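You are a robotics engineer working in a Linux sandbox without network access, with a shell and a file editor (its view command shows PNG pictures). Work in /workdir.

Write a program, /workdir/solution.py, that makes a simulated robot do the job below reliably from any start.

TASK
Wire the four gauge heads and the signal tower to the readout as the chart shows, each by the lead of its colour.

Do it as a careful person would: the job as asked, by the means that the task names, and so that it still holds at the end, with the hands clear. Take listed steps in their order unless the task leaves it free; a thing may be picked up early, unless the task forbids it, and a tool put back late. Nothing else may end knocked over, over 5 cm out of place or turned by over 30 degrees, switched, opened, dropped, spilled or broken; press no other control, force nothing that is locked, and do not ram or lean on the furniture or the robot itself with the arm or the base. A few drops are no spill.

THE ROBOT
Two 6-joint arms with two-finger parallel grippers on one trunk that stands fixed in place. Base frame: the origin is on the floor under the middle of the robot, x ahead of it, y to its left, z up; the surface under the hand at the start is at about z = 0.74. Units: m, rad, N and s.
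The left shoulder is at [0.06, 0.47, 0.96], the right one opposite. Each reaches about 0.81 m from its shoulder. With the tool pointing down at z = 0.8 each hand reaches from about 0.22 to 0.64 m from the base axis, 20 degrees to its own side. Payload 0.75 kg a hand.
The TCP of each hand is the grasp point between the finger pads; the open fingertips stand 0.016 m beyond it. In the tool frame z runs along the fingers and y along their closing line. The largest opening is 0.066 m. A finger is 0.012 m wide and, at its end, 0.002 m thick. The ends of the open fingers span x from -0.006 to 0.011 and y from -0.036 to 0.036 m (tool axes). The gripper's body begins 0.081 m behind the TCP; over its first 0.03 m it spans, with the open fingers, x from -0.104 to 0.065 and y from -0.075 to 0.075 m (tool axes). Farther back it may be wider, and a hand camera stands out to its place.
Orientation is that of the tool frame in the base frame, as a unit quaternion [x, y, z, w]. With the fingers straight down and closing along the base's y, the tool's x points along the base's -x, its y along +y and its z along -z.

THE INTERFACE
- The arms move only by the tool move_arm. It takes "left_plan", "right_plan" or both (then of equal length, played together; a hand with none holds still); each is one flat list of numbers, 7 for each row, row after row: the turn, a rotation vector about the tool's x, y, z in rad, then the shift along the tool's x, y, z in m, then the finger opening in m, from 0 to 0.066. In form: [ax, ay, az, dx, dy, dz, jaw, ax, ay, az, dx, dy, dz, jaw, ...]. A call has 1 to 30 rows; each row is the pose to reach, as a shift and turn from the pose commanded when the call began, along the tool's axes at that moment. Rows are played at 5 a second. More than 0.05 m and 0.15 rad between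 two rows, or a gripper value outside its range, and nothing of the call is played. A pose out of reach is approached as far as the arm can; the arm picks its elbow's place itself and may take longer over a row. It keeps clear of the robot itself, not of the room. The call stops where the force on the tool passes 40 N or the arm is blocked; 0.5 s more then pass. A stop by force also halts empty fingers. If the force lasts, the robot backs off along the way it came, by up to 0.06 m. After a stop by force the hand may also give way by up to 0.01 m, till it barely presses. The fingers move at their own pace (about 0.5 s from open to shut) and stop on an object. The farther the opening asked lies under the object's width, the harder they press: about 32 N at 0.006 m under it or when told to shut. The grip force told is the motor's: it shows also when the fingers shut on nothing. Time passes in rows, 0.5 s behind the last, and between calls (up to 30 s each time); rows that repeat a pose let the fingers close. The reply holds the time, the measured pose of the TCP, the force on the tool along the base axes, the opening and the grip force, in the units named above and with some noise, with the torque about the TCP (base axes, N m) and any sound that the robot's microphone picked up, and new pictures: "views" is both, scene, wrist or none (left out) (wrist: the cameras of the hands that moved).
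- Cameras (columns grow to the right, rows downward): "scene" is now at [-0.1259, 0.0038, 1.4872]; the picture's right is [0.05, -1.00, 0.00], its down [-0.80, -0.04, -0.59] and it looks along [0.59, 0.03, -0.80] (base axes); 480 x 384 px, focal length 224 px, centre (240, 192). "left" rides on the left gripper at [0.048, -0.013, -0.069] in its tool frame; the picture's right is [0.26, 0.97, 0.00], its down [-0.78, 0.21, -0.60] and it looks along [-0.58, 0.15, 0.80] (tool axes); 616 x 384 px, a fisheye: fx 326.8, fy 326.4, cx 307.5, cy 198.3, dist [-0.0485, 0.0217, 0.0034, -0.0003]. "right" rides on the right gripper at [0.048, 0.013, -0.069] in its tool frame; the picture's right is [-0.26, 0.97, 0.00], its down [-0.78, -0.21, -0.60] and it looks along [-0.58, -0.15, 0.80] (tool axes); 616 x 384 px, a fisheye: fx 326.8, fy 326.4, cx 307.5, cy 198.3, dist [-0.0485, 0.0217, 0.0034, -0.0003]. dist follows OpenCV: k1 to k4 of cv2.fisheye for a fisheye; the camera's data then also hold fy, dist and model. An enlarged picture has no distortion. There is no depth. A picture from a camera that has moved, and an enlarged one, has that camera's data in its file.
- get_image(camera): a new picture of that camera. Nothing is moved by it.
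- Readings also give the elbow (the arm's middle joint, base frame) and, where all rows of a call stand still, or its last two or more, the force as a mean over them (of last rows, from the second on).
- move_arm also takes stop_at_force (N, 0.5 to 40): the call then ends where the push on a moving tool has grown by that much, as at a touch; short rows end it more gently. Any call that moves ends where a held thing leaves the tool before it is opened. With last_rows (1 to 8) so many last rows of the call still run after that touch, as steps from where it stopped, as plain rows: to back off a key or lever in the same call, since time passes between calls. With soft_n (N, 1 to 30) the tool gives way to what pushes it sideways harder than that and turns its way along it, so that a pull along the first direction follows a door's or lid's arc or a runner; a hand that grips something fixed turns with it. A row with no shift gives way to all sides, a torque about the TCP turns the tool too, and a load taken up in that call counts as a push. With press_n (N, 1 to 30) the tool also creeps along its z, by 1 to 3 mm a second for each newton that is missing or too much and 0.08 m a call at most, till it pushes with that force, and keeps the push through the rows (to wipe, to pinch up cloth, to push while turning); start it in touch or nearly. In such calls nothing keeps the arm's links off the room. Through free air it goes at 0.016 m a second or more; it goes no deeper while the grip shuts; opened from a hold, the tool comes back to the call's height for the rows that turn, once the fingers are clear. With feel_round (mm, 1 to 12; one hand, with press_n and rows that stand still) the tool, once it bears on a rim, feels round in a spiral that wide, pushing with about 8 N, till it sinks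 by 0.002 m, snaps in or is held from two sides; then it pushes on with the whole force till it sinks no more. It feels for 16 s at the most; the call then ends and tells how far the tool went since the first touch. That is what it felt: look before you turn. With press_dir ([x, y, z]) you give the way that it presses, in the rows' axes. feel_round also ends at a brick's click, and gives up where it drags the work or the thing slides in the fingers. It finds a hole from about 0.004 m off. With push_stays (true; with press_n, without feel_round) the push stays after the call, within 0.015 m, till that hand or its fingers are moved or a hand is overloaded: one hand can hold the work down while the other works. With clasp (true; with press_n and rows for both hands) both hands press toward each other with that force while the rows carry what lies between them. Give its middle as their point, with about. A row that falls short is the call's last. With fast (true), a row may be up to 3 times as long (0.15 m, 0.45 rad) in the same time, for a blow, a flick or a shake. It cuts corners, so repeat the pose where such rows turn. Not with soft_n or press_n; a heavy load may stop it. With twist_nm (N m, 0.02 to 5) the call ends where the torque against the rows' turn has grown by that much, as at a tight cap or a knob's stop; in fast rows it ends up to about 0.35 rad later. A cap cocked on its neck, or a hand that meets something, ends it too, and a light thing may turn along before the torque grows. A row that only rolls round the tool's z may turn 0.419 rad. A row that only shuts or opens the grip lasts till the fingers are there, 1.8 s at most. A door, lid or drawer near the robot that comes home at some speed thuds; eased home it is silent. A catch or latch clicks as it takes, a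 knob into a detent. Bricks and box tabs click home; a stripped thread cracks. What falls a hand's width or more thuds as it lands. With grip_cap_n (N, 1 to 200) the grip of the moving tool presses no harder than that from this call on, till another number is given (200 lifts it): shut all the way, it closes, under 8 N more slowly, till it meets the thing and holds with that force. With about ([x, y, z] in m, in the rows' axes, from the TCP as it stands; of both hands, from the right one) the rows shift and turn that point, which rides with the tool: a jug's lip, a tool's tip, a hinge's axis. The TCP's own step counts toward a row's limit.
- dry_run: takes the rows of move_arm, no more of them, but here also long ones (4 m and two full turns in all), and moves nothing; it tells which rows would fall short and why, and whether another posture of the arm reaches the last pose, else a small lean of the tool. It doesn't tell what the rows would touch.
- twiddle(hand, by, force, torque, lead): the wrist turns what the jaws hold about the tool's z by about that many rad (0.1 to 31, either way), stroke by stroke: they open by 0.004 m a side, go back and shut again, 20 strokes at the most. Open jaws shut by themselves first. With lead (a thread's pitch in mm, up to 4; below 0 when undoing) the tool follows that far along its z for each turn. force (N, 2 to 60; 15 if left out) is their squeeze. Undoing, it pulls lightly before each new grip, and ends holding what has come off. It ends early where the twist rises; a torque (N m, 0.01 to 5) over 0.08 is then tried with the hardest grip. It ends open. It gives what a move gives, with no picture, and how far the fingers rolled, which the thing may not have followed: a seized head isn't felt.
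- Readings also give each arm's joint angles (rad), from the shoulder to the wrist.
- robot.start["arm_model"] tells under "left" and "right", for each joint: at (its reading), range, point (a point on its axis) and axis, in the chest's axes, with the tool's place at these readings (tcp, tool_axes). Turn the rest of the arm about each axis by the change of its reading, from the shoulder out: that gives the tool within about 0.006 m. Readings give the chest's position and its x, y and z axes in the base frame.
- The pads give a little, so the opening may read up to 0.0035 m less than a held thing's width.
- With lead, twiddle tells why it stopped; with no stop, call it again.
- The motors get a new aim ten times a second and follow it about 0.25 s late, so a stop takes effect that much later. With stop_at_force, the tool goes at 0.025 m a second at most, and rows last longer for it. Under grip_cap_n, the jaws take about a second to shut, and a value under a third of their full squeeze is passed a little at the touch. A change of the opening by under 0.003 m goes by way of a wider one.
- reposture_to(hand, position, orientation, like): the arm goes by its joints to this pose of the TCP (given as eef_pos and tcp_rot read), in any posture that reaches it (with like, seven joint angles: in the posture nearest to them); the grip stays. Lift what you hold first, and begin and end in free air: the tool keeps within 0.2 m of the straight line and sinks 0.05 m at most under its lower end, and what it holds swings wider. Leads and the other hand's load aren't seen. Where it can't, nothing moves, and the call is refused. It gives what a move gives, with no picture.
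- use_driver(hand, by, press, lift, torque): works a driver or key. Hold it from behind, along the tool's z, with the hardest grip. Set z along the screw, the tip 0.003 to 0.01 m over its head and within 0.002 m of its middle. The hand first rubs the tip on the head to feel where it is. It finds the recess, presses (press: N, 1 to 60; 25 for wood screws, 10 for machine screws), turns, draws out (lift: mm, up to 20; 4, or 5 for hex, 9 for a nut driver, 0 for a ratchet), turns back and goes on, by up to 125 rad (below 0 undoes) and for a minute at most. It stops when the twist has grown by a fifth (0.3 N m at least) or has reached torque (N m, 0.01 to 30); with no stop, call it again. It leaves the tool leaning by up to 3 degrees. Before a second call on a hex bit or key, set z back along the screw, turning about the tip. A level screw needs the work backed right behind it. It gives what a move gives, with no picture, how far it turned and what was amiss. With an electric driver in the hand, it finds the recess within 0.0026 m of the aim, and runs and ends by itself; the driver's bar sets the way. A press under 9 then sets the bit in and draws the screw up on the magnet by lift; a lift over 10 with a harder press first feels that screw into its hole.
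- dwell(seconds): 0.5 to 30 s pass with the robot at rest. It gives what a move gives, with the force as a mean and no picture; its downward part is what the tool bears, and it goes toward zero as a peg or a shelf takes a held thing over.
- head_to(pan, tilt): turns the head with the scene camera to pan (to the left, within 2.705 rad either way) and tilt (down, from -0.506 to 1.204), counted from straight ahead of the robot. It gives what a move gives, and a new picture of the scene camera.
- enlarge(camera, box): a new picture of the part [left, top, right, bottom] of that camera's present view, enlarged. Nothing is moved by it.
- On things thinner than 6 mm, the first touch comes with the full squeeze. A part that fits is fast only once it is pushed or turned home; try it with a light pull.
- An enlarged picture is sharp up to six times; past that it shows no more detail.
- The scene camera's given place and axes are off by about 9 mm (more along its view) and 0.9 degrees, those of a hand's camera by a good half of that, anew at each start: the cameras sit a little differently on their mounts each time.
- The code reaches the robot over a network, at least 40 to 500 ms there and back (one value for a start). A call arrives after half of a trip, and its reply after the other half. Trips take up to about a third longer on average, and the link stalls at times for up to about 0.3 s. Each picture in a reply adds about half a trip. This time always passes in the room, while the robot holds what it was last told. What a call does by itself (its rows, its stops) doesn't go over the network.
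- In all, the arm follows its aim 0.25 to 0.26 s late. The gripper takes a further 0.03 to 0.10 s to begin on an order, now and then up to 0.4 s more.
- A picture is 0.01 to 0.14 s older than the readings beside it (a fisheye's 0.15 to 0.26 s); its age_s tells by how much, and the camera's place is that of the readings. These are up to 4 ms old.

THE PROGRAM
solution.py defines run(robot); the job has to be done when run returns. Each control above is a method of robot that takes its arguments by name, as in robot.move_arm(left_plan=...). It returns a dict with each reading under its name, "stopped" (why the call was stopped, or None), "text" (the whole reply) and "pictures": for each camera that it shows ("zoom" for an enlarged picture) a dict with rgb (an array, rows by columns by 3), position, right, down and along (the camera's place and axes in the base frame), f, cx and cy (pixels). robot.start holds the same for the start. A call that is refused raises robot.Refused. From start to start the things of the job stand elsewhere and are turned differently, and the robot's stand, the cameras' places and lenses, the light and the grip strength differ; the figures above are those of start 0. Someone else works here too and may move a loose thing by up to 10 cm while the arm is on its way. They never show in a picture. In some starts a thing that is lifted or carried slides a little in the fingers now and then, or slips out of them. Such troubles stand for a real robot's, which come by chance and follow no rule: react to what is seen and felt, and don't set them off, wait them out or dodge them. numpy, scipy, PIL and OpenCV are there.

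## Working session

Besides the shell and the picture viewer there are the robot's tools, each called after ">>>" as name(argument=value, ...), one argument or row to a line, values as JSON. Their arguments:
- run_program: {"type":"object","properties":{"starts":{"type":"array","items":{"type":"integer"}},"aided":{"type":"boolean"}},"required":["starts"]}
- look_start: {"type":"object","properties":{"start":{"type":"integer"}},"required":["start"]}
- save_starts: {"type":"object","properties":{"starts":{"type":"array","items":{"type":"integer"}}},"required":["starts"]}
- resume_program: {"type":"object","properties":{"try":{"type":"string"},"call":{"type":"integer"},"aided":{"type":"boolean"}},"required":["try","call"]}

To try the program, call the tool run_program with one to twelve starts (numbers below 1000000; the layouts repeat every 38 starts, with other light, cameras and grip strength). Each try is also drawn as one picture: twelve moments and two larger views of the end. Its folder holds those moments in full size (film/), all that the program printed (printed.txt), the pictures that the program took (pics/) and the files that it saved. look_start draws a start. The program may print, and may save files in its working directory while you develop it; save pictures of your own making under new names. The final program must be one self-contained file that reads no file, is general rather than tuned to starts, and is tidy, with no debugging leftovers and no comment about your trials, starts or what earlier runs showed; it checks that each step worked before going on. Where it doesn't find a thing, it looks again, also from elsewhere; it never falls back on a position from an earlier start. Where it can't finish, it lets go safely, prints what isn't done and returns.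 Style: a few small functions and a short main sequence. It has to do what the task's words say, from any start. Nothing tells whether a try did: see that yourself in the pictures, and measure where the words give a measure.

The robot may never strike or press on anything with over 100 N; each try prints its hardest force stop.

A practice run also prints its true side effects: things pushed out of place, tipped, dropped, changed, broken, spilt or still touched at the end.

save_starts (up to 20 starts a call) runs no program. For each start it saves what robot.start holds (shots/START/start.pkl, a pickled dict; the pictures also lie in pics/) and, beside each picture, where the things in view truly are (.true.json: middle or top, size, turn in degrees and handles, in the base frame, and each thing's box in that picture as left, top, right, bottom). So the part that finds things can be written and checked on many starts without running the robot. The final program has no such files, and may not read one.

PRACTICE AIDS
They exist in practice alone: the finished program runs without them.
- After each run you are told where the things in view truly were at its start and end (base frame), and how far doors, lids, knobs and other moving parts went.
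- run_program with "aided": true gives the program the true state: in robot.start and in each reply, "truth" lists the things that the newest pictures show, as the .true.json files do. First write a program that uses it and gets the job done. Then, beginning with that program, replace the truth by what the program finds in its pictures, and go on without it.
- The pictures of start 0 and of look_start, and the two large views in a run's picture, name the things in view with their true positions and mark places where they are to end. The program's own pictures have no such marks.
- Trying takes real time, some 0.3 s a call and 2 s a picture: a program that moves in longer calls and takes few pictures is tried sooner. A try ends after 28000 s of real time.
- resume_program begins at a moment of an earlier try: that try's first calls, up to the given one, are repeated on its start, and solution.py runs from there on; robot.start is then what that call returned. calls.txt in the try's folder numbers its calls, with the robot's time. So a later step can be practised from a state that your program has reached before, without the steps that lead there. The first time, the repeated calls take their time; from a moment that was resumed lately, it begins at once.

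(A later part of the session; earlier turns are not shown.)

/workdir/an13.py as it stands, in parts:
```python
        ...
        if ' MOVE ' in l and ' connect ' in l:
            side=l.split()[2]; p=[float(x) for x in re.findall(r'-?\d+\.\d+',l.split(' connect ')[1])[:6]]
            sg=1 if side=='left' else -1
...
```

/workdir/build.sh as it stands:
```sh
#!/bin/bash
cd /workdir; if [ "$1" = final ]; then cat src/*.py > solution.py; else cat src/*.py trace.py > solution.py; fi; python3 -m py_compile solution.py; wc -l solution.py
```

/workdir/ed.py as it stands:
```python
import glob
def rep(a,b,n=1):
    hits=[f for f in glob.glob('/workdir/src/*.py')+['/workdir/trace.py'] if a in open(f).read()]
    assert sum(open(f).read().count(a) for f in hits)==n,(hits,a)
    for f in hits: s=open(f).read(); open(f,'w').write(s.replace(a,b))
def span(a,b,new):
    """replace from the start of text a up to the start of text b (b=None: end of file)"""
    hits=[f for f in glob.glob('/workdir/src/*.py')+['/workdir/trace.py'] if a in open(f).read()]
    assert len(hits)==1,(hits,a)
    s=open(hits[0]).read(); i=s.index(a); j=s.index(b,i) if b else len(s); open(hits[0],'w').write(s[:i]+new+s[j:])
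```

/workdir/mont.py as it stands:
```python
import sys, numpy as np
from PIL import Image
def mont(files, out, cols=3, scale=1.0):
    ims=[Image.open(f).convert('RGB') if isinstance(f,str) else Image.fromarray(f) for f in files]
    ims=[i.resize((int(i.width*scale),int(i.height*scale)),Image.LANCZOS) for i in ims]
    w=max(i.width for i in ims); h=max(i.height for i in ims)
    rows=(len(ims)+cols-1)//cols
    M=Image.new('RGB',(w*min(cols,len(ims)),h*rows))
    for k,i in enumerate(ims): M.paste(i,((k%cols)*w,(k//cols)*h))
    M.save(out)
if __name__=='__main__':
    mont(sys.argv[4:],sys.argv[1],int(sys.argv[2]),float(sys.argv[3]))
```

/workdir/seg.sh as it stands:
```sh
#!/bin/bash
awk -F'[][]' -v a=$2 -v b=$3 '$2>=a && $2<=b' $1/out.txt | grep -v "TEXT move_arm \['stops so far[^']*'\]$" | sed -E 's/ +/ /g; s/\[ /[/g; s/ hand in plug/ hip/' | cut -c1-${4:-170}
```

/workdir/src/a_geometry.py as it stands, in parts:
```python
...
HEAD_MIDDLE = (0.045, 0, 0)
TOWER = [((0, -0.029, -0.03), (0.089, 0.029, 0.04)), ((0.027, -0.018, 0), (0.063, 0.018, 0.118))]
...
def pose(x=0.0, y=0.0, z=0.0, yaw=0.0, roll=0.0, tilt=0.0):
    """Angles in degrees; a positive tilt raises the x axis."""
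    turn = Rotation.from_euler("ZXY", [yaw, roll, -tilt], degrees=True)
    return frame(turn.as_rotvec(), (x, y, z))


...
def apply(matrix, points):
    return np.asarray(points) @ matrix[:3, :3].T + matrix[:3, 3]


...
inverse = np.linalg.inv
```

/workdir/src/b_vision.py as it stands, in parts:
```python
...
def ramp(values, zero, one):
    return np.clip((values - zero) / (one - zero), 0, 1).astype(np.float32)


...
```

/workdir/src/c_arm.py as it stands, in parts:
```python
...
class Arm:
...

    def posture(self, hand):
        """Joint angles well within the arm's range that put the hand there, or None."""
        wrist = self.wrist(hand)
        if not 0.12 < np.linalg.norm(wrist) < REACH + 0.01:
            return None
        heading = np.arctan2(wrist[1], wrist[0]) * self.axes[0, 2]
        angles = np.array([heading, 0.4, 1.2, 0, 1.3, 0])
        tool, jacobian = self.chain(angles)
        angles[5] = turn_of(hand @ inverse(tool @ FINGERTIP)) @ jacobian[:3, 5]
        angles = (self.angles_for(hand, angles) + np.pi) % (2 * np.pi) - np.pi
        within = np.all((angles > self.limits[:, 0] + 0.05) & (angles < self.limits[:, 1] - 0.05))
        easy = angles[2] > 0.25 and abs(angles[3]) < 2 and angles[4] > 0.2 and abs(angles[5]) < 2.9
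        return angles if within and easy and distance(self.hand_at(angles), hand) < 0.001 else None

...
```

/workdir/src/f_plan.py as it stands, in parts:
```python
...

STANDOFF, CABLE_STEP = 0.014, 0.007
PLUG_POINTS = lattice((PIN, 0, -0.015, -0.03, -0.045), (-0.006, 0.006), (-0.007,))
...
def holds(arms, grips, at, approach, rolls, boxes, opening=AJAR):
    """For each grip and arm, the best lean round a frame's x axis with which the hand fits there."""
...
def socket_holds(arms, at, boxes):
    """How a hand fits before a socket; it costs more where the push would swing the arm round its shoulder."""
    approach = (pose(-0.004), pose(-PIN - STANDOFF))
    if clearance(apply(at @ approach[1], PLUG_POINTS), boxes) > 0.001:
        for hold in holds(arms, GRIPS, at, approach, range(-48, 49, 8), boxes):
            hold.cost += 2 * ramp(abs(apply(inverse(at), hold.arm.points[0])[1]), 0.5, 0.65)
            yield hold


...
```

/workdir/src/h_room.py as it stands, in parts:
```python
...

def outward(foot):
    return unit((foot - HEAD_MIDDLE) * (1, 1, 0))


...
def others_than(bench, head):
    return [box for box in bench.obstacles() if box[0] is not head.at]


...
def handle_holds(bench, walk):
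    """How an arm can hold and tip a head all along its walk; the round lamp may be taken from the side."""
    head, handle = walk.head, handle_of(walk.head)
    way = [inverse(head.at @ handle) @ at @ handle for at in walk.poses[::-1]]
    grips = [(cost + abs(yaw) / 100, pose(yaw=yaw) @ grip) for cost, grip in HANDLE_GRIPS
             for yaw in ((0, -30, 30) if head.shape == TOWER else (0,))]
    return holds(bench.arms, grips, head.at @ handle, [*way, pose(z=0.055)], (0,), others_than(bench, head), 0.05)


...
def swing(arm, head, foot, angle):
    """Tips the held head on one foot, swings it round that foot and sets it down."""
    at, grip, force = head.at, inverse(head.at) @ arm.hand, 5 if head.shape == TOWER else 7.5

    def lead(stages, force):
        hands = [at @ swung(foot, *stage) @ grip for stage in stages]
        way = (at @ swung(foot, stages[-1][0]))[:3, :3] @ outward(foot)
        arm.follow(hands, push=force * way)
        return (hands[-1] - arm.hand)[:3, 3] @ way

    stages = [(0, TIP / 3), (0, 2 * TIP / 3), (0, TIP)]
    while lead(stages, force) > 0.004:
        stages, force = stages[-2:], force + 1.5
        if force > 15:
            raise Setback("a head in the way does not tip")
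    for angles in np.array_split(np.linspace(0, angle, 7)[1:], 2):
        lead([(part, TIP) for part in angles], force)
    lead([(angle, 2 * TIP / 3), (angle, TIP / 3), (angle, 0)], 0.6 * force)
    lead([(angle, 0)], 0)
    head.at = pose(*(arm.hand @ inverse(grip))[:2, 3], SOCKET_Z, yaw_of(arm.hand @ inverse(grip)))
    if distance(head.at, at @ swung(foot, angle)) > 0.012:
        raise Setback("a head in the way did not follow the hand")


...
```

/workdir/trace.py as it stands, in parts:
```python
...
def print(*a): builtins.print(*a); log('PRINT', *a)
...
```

```bash
cd /workdir && ./seg.sh runs/028_start26 651 672 190; ./seg.sh runs/028_start11 137 152 190; cat ms.py; python3 - <<'E'
import cv2,numpy as np,glob
fs=[glob.glob('runs/028_start26/v%03d_*.jpg'%k)[0] for k in (125,126,128)]+[glob.glob('runs/028_start11/v%03d_*.jpg'%k)[0] for k in (15,16,19)]
ims=[cv2.resize(cv2.imread(f),(420,420)) for f in fs]
cv2.imwrite('tmp/m.png',np.vstack([np.hstack(ims[:3]),np.hstack(ims[3:])]))
E
```

```text
[651] SURVEY v124_survey.jpg done 9 plugs 1 t 1393
[651] HEADS black (664.9 -261.2 770.0 y-50.1 r0.0 t-0.0) 0.70; red (471.8 -289.3 769.7 y-18.6 r0.0 t-0.0) 0.71;
[651] MOVE right black (384.1 -253.1 747.3 y-115.2 r0.0 t-0.0) grip (-21.0 0.0 -4.4 y-0.0 r0.0 t15.0) connect (664.9 -261.2 770.0 y-50.1 r8.0 t-0.0) costs 13.1 0.4 2.7 tangle 0.12
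[652] go r 20 (393.1 -234.1 787.9 y-115.2 r0.0 t15.0) err [-6.2 -0.6 -11.2] F [1.4, 0.2, 1.3] 0.0296 
[653] go r 1 (393.1 -234.1 773.0 y-115.2 r0.0 t15.0) err [-3.1 2.2 -2.9] F [1.0, 0.8, 1.5] 0.0296 
[654] plug v125_black.jpg (382.9 -249.8 751.5 y-111.5 r-0.0 t1.3) d (-2.4 -2.5 4.1 y3.7 r-0.0 t1.3) f 0.41 hip (-18.8 -0.1 19.1 y-3.0 r-0.2 t14.2)
[655] go r 1 (390.6 -230.3 765.1 y-111.5 r0.0 t15.0) err [-1.9 2.1 0.3] F [1.4, 1.1, 2.6] 0.0296 
[656] plug v126_black.jpg (382.6 -249.2 752.2 y-111.7 r0.0 t1.6) d (-0.4 -0.5 0.7 y-0.3 r0.0 t1.6) f 0.35 hip (-21.5 -2.1 13.8 y0.3 r-0.1 t13.3)
[656] PRINT Looking again: the black plug is not where it was.
[657] go r 2 (392.1 -219.8 799.2 y-111.5 r-0.1 t15.0) err [-8.7 -1.2 -16.1] F [0.5, 0.3, -2.4] 0.0296 
[658] go r 21 (280.0 -500.0 1030.0 y0.0 r-0.0 t0.0) err [0.3 1.8 -4.8] F [2.4, 0.0, 0.9] 0.0296 
[667] SURVEY v127_survey.jpg done 9 plugs 1 t 1411
[667] HEADS black (664.9 -261.3 770.0 y-49.9 r0.0 t-0.0) 0.70; red (471.8 -289.3 769.7 y-18.6 r0.0 t-0.0) 0.71;
[667] MOVE right black (384.1 -253.1 747.3 y-115.4 r0.0 t-0.0) grip (-21.0 0.0 -4.4 y-0.0 r0.0 t15.0) connect (664.9 -261.3 770.0 y-49.9 r8.0 t-0.0) costs 16.3 0.4 2.7 tangle 0.13
[668] go r 20 (393.1 -234.1 787.9 y-115.4 r0.0 t15.0) err [-3.9 -0.7 -8.3] F [0.4, 0.3, 1.9] 0.0296 
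[669] go r 1 (393.1 -234.1 773.0 y-115.4 r0.0 t15.0) err [-1.9 1.3 -1.5] F [0.2, 1.0, 0.9] 0.0296 
[670] plug v128_black.jpg (381.2 -248.2 746.3 y-114.0 r0.0 t-0.4) d (-3.1 -4.7 -1.0 y1.4 r0.0 t-0.4) f 0.33 hip (-18.4 2.9 25.0 y-1.4 r0.0 t15.7)
[670] PRINT Looking again: the black plug is not where it was.
[671] go r 2 (395.2 -224.5 805.3 y-115.4 r0.0 t15.3) err [-5.8 -0.8 -10.4] F [0.4, 0.1, -2.7] 0.0296 
[672] go r 21 (280.0 -500.0 1030.0 y0.0 r-0.0 t0.0) err [0.5 1.3 -0.6] F [2.9, -0.5, 0.7] 0.0296 
[137] plug v015_black.jpg (487.8 -104.3 767.0 y100.4 r-22.6 t-3.6) d (-1.7 -0.3 -1.5 y-0.9 r-0.0 t-3.1) f 0.71 hip (-19.1 -0.0 -3.9 y0.9 r-0.0 t18.1)
[138] go r 28 (644.3 -246.6 766.4 y4.5 r24.0 t18.5) err [-0.1 -0. 5.5] F [0.1, 1.0, 1.3] 0.0136 
[139] plug v016_black.jpg (663.1 -247.3 775.6 y3.2 r24.1 t-0.8) d (-0.3 -0.3 0.2 y-0.3 r-0.0 t-0.7) f 0.64 hip (-18.7 0.2 -4.3 y1.2 r-0.0 t18.9)
[139] ring2 v017_ring.jpg (692.2 -244.2 769.5 y2.2 r0.0 t-0.0) d (1.9 1.1 -0.5 y-1.2 r0.0 t-0.0) f 0.78
[140] go r 1 (649.5 -244.5 766.2 y3.6 r24.0 t19.4) err [-1.5 -1.2 -2.5] F [-5.3, -1.6, 2.0] 0.0136 
[141] plug v018_black.jpg (666.9 -247.1 767.4 y1.8 r24.3 t-0.5) d (0.1 -0.0 -0.0 y0.0 r-0.0 t0.0) f 0.66 hip (-18.8 0.2 -4.3 y1.2 r-0.0 t18.8)
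[141] ring2 v019_ring.jpg (692.3 -244.3 769.6 y2.2 r0.0 t-0.0) d (0.1 -0.1 0.0 y-0.0 r0.0 t-0.0) f 0.85
[142] go r 1 (653.6 -244.5 766.3 y3.5 r24.0 t19.4) err [-3.5 -1.4 -2.2] F [-5.0, -1.3, 0.9] 0.0136 
[143] go r 1 (657.6 -244.3 766.3 y3.5 r24.0 t19.4) err [-2.2 0.3 -2.5] F [-6.6, -1.5, 2.0] 0.0136 
[144] go r 6 (668.5 -243.9 766.3 y3.5 r24.0 t19.4) err [-3. 0.1 -1.4] F [-13.8, -4.1, 4.8] 0.0136 
[144] ENTER True (-7.9 -0.5 -1.0 y-0.5 r24.1 t-0.9)
[145] go r 2 (673.5 -243.5 765.0 y3.0 r24.1 t18.4) err [-4.9 0.7 -1.8] F [-24.1, -5.4, 8.9] 0.0136 push 7
[146] go r 2 (673.5 -243.5 765.0 y3.0 r24.1 t18.4) err [-3.7 1.3 -2.6] F [-23.1, -2.2, 5.9] 0.0136 push 10
[147] go r 2 (673.5 -243.5 765.0 y3.0 r24.1 t18.4) err [-3.2 1.4 -3.1] F [-24.5, -3.3, 7.6] 0.0136 push 12
[148] go r 2 (673.5 -243.5 765.0 y3.0 r24.1 t18.4) err [-2.8 1.4 -3.5] F [-24.0, -2.3, 10.1] 0.0136 push 14
[148] HOME black 2 right (-2.7 1.1 -4.7 y-0.6 r24.0 t-1.5) False 4 [-24.0, -2.3, 10.1]
[149] go r 2 (646.5 -244.1 765.7 y3.5 r24.0 t19.4) err [-1.9 0.9 -10. ] F [7.3, 1.5, -3.2] 0.0136 
[149] PRINT Looking again: the black plug did not click.
[150] go r 29 (516.5 -122.5 745.3 y101.3 r-24.0 t15.0) err [7.5 5.9 12.8] F [-1.9, -2.1, 8.8] 0.0136 
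[151] go r 1 (524.0 -116.7 758.1 y101.3 r-25.8 t15.8) err [-0.1 0.2 0.2] F [-2.4, -2.2, 5.6] 0.0136 
import pickle,sys,glob,cv2,re
from mont import mont
run=sorted(glob.glob('runs/*'))[-1] if sys.argv[1]=='-' else glob.glob('runs/'+sys.argv[1]+'*')[0]
L=pickle.load(open(run+'/log.pkl','rb')); ims=[]
for k,h,t,o in L:
    if k=='zoom' and re.search(sys.argv[2],t):
        im=o['pictures']['zoom']['rgb']; im=(im if h=='scene' else im[::-1,::-1]).copy(); cv2.putText(im,t,(5,25),0,0.9,(255,255,0),2); ims.append(im)
mont(ims,'tmp/m.png',int(sys.argv[3]),float(sys.argv[4]))
```

View /workdir/tmp/m.png

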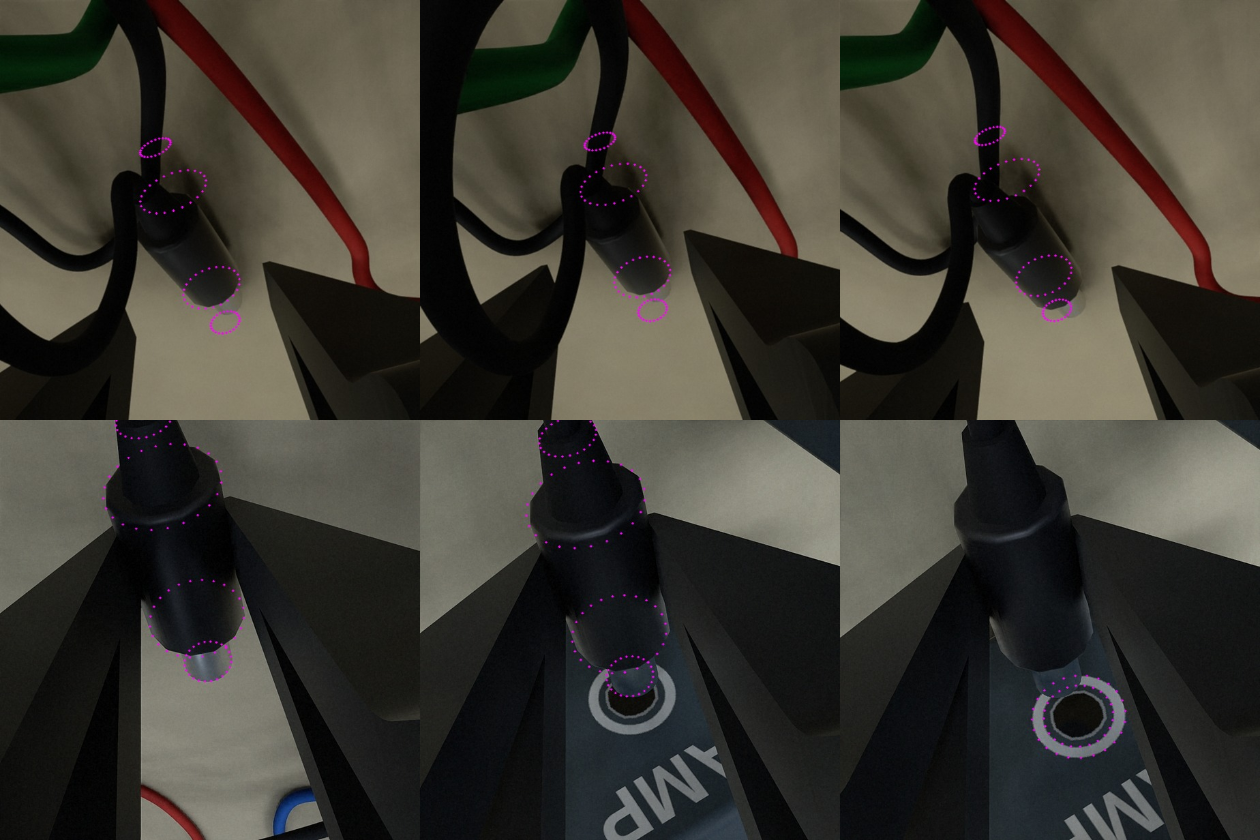

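```bash
cd /workdir && cat > an14.py <<'E'
from dev import *
import re
for f in sorted(glob.glob('runs/02[6-9]*/out.txt')+glob.glob('runs/03*/out.txt')):
    cur=None
    for l in open(f):
        if ' SHOVE ' in l:
            v=[float(x) for x in re.findall(r'-?\d+\.\d+',l)]; col=l.split()[2]; at=pose(v[0]/1e3,v[1]/1e3,.77,v[3]); F=[]; g=v[12:18]
        elif ' push ' in l and 'F' in dir(): F.append(int(l.split()[-1])); side=l.split()[2]
        elif ' SWING ' in l:
            m=re.search(r'SWING \[ *(\S+) +(\S+)\] (\S+)',l); foot=np.array([float(m[1]),float(m[2]),0])/1e3
            way=at[:3,:3]@outward(foot); r=apply(at,HEAD_MIDDLE)-(0.06,0.47*(1 if side=='l' else -1),0.77)
            v=[float(x) for x in re.findall(r'-?\d+\.\d+',l[m.end():])]
            print(col,f[5:-8].replace('start',''),'t%.0f'%g[5],'foot %3.0f %3.0f'%(foot[0]*1e3,foot[1]*1e3),'lever %.2f'%abs(np.cross(r,way)[2]),'rad %5.2f'%(r@way),'F',max(F+[0]),'off %.0f'%np.hypot(*v[6:8]))
            at=pose(v[0]/1e3,v[1]/1e3,.77,v[3]); F=[]
E
python3 an14.py | awk '{k=($1=="black")?"T":"H"; print k,$8,$10,$12,$14,$3,$2}' | sort -k1,1 -k2,2n | awk '{printf "%s L%s r%s F%s o%s %s %s | ",$1,$2,$3,$4,$5,$6,($5>6?$7:""); if(NR%6==0)print ""}'
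```

```text
H L0.01 r-0.61 F7 o2 t24  | H L0.01 r-0.61 F7 o3 t24  | H L0.01 r0.49 F7 o1 t-0  | H L0.02 r-0.42 F7 o4 t-0  | H L0.02 r0.48 F7 o2 t-0  | H L0.03 r0.51 F7 o0 t-0  | 
H L0.04 r0.46 F7 o4 t-0  | H L0.06 r-0.41 F7 o1 t-0  | H L0.06 r-0.48 F7 o2 t-0  | H L0.08 r-0.41 F7 o1 t-0  | H L0.08 r-0.49 F7 o1 t-0  | H L0.08 r0.41 F7 o6 t-0  | 
H L0.09 r-0.47 F7 o3 t-0  | H L0.10 r-0.45 F7 o8 t-0 027_21 | H L0.13 r0.49 F7 o2 t-0  | H L0.16 r-0.47 F7 o2 t-0  | H L0.17 r-0.48 F7 o2 t-0  | H L0.19 r-0.38 F7 o1 t-0  | 
H L0.20 r-0.49 F7 o2 t-0  | H L0.22 r-0.45 F7 o9 t-0 028_21 | H L0.22 r0.41 F7 o1 t-0  | H L0.22 r0.47 F7 o3 t-0  | H L0.23 r-0.34 F7 o6 t-0  | H L0.24 r-0.45 F7 o1 t-0  | 
H L0.25 r0.41 F7 o4 t-0  | H L0.27 r-0.37 F7 o1 t-0  | H L0.27 r-0.37 F9 o1 t-0  | H L0.28 r0.36 F7 o2 t-0  | H L0.29 r0.41 F7 o1 t-0  | H L0.32 r-0.32 F7 o1 t-0  | 
H L0.32 r0.32 F7 o2 t-0  | H L0.34 r-0.33 F7 o4 t-0  | H L0.35 r-0.27 F7 o4 t-0  | H L0.35 r0.27 F7 o3 t-0  | H L0.35 r0.39 F7 o1 t-0  | H L0.37 r-0.27 F7 o3 t-0  | 
H L0.38 r0.16 F10 o2 t-0  | H L0.40 r-0.35 F9 o2 t-0  | H L0.40 r0.33 F7 o1 t-0  | H L0.41 r-0.02 F7 o4 t-0  | H L0.41 r0.18 F7 o3 t-0  | H L0.41 r0.29 F7 o5 t-0  | 
H L0.41 r0.29 F7 o6 t-0  | H L0.42 r-0.23 F7 o4 t-0  | H L0.42 r-0.23 F7 o4 t-0  | H L0.42 r-0.29 F7 o2 t-0  | H L0.42 r0.22 F7 o2 t-0  | H L0.43 r0.15 F7 o2 t-0  | 
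H L0.44 r-0.27 F9 o2 t-0  | H L0.44 r0.23 F7 o2 t-0  | H L0.44 r0.25 F7 o1 t-0  | H L0.47 r-0.12 F12 o7 t-0 026_19 | H L0.47 r-0.12 F12 o7 t-0 028_19 | H L0.47 r-0.15 F12 o2 t-0  | 
H L0.47 r-0.20 F10 o3 t-0  | H L0.47 r-0.21 F9 o2 t-0  | H L0.47 r-0.21 F9 o3 t-0  | H L0.47 r-0.21 F9 o7 t-0 026_21 | H L0.47 r0.21 F7 o3 t-0  | H L0.48 r-0.12 F9 o2 t-0  | 
H L0.48 r0.01 F7 o5 t-0  | H L0.48 r0.04 F9 o2 t-0  | H L0.49 r0.17 F7 o3 t-0  | H L0.50 r0.00 F12 o3 t-0  | H L0.51 r-0.05 F12 o5 t-0  | H L0.60 r-0.19 F12 o3 t24  | 
H L0.60 r-0.19 F12 o3 t24  | H L0.67 r-0.01 F10 o36 t45 028_8 | H L0.67 r-0.02 F10 o48 t45 028_8 | H L0.67 r-0.02 F9 o48 t45 028_8 | H L0.67 r-0.02 F9 o48 t45 028_8 | H L0.67 r-0.03 F9 o48 t45 028_8 | 
H L0.67 r-0.05 F10 o48 t45 028_8 | H L0.67 r0.00 F10 o5 t45  | T L0.00 r0.57 F5 o1 t12  | T L0.00 r0.63 F5 o0 t36  | T L0.01 r-0.63 F5 o0 t24  | T L0.02 r-0.66 F5 o0 t36  | 
T L0.03 r0.59 F5 o23 t12 026_21 | T L0.07 r0.60 F5 o1 t24  | T L0.09 r0.59 F5 o1 t24  | T L0.10 r0.59 F5 o2 t24  | T L0.11 r-0.59 F5 o2 t24  | T L0.14 r0.56 F5 o2 t24  | 
T L0.18 r-0.60 F5 o2 t36  | T L0.18 r0.59 F5 o12 t24 028_19 | T L0.20 r0.63 F5 o1 t36  | T L0.24 r-0.58 F5 o1 t36  | T L0.24 r0.58 F5 o2 t36  | T L0.25 r-0.52 F5 o2 t12  | 
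T L0.25 r-0.55 F5 o2 t24  | T L0.25 r0.54 F5 o0 t24  | T L0.25 r0.55 F5 o1 t24  | T L0.28 r-0.53 F5 o2 t24  | T L0.28 r0.54 F5 o2 t24  | T L0.33 r-0.57 F5 o1 t36  | 
T L0.33 r0.52 F5 o1 t24  | T L0.34 r0.54 F5 o35 t24 026_21 | T L0.35 r-0.54 F5 o1 t36  | T L0.39 r-0.46 F5 o2 t24  | T L0.39 r0.46 F5 o1 t24  | T L0.43 r-0.38 F5 o1 t12  | 
T L0.43 r-0.42 F5 o2 t24  | T L0.43 r-0.44 F5 o2 t24  | T L0.44 r0.42 F5 o1 t24  | T L0.45 r0.36 F5 o3 t12  | T L0.47 r-0.37 F5 o2 t12  | T L0.47 r-0.38 F5 o2 t24  | 
T L0.48 r-0.35 F6 o1 t24  | T L0.48 r-0.40 F5 o1 t24  | T L0.48 r-0.44 F5 o1 t24  | T L0.49 r-0.38 F6 o1 t24  | T L0.50 r0.37 F5 o1 t36  | T L0.56 r0.30 F5 o7 t24 028_18 | 
T L0.57 r0.28 F5 o1 t24  | T L0.58 r-0.25 F5 o2 t36  | T L0.60 r0.21 F5 o3 t36  | T L0.62 r-0.12 F5 o0 t24  | T L0.62 r0.06 F5 o1 t24  | T L0.62 r0.12 F5 o3 t36  | 
T L0.62 r0.21 F5 o36 t36 027_26 | T L0.63 r0.16 F5 o2 t36  | T L0.64 r-0.08 F6 o3 t36  | 
```

```bash
cd /workdir && cat > tmp/e.py <<'E'
from ed import *
rep('''    def posture(self, hand):''','''    def lever(self, point, direction):
        """The lever of a level push about the first joint, which is soft and can give little torque."""
        return abs(np.cross(point - self.points[0], direction)[2])

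    def posture(self, hand):''')
rep('''hold.cost += 2 * ramp(abs(apply(inverse(at), hold.arm.points[0])[1]), 0.5, 0.65)''','''hold.cost += 4 * ramp(hold.arm.lever(at[:3, 3], at[:3, 0]), 0.51, 0.61)''')
rep('''    """How a hand fits before a socket; it costs more where the push would swing the arm round its shoulder."""
''','')
rep('''    return holds(bench.arms, grips, head.at @ handle, [*way, pose(z=0.055)], (0,), others_than(bench, head), 0.05)
''','''    pushes = [((at @ handle)[:3, 3], tipping_force(head) * at[:3, :3] @ outward(foot))
              for at, (foot, _) in zip(walk.poses[::3], walk.steps)]
    for hold in holds(bench.arms, grips, head.at @ handle, [*way, pose(z=0.055)], (0,), others_than(bench, head), 0.05):
        hold.cost += sum(6 * ramp(hold.arm.lever(*push), 3.9, 5) for push in pushes)
        yield hold
''')
rep('''def outward(foot):''','''def tipping_force(head):
    return 5 if head.shape == TOWER else 7.5


def outward(foot):''')
rep('''inverse(head.at) @ arm.hand, 5 if head.shape == TOWER else 7.5''','''inverse(head.at) @ arm.hand, tipping_force(head)''')
rep('''    def lever(self, point, direction):
        """The lever of a level push about the first joint, which is soft and can give little torque."""
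        return abs(np.cross(point - self.points[0], direction)[2])
''','''    def torque(self, point, push):
        """What a push asks of the first joint, which is soft and soon counts as blocked."""
        return abs(np.cross(point - self.points[0], push)[2])
''')
rep('hold.arm.lever(*push)','hold.arm.torque(*push)')
rep('hold.arm.lever(at[:3, 3], at[:3, 0]), 0.51, 0.61)','hold.arm.torque(at[:3, 3], CLICK_FORCE * at[:3, 0]), 5.1, 6.1)')
rep('STANDOFF, CABLE_STEP = 0.014, 0.007','STANDOFF, CABLE_STEP, CLICK_FORCE = 0.014, 0.007, 10')
E
PYTHONPATH=. python3 tmp/e.py; (python3 t23.py 8 11 21 > tmp/a.txt 2>&1 &  python3 t23.py 26 3 > tmp/b.txt 2>&1; wait); cat tmp/a.txt tmp/b.txt; ./build.sh; python3 mock.py runs/015_start4 70 2>&1 | tail -2
```

```text
8 blue 0.0+30.0 black 0.0+30.0 red 0.7+0.1
    blue (647 205 770 y28 r0 t-0) -> (647 213 770 y13 r0 t-0) (4 0 -11 y-0 r0 t45) 3 steps stray 0.62 22s blue 0.4+2.0 black 0.0+30.0 red 0.7+0.1
    red (465 -396 770 y2 r0 t-0) -> (484 -380 770 y2 r0 t-0) (-5 0 -10 y-0 r0 t-0) 3 steps stray 0.57 16s blue 0.4+2.0 black 0.0+30.0
    black (590 -392 770 y-11 r0 t-0) -> (606 -445 770 y12 r0 t-0) (-3 0 -11 y-0 r0 t12) 2 steps stray 0.94 13s blue 0.4+2.0 black 2.1+0.5
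11 black 0.0+30.0
    black (691 -244 770 y2 r0 t-0) -> (686 -275 770 y2 r0 t-0) (3 2 -11 y30 r0 t45) 2 steps stray 0.72 32s black 0.6+0.5
21 green 0.0+0.6 black 0.0+30.0 red 25.0+0.0
    red (480 -349 770 y-3 r0 t-0) -> (545 -404 770 y-48 r0 t-0) (-5 0 -10 y-0 r0 t-0) 5 steps stray 2.31 11s red 11.8+0.0
    none 11s
    black done
    red (545 -404 770 y-48 r0 t-0) -> (478 -370 770 y-11 r0 t-0) (-5 0 -10 y-0 r0 t-0) 3 steps stray 0.62 10s 
26 black 0.0+30.0
    red (500 -301 770 y-2 r0 t-0) -> (472 -290 770 y-17 r0 t-0) (-5 0 -10 y-0 r0 t-0) 2 steps stray 0.70 34s black 0.0+30.0 red 0.5+0.0
    black (629 -284 770 y-33 r0 t-0) -> (663 -287 770 y-18 r0 t-0) (-0 -0 -11 y30 r0 t24) 3 steps stray 0.92 30s black 2.0+4.7 red 0.5+0.0
    none 10s
3 black 0.0+30.0
    red (513 -253 770 y0 r0 t-0) -> (485 -233 770 y-15 r0 t-0) (-5 0 -10 y-0 r0 t-0) 2 steps stray 0.70 17s black 0.0+0.9 red 0.5+0.0
1789 solution.py
Not done: the blue lead is plugged in at 0 of its 2 ends.
123 761
```

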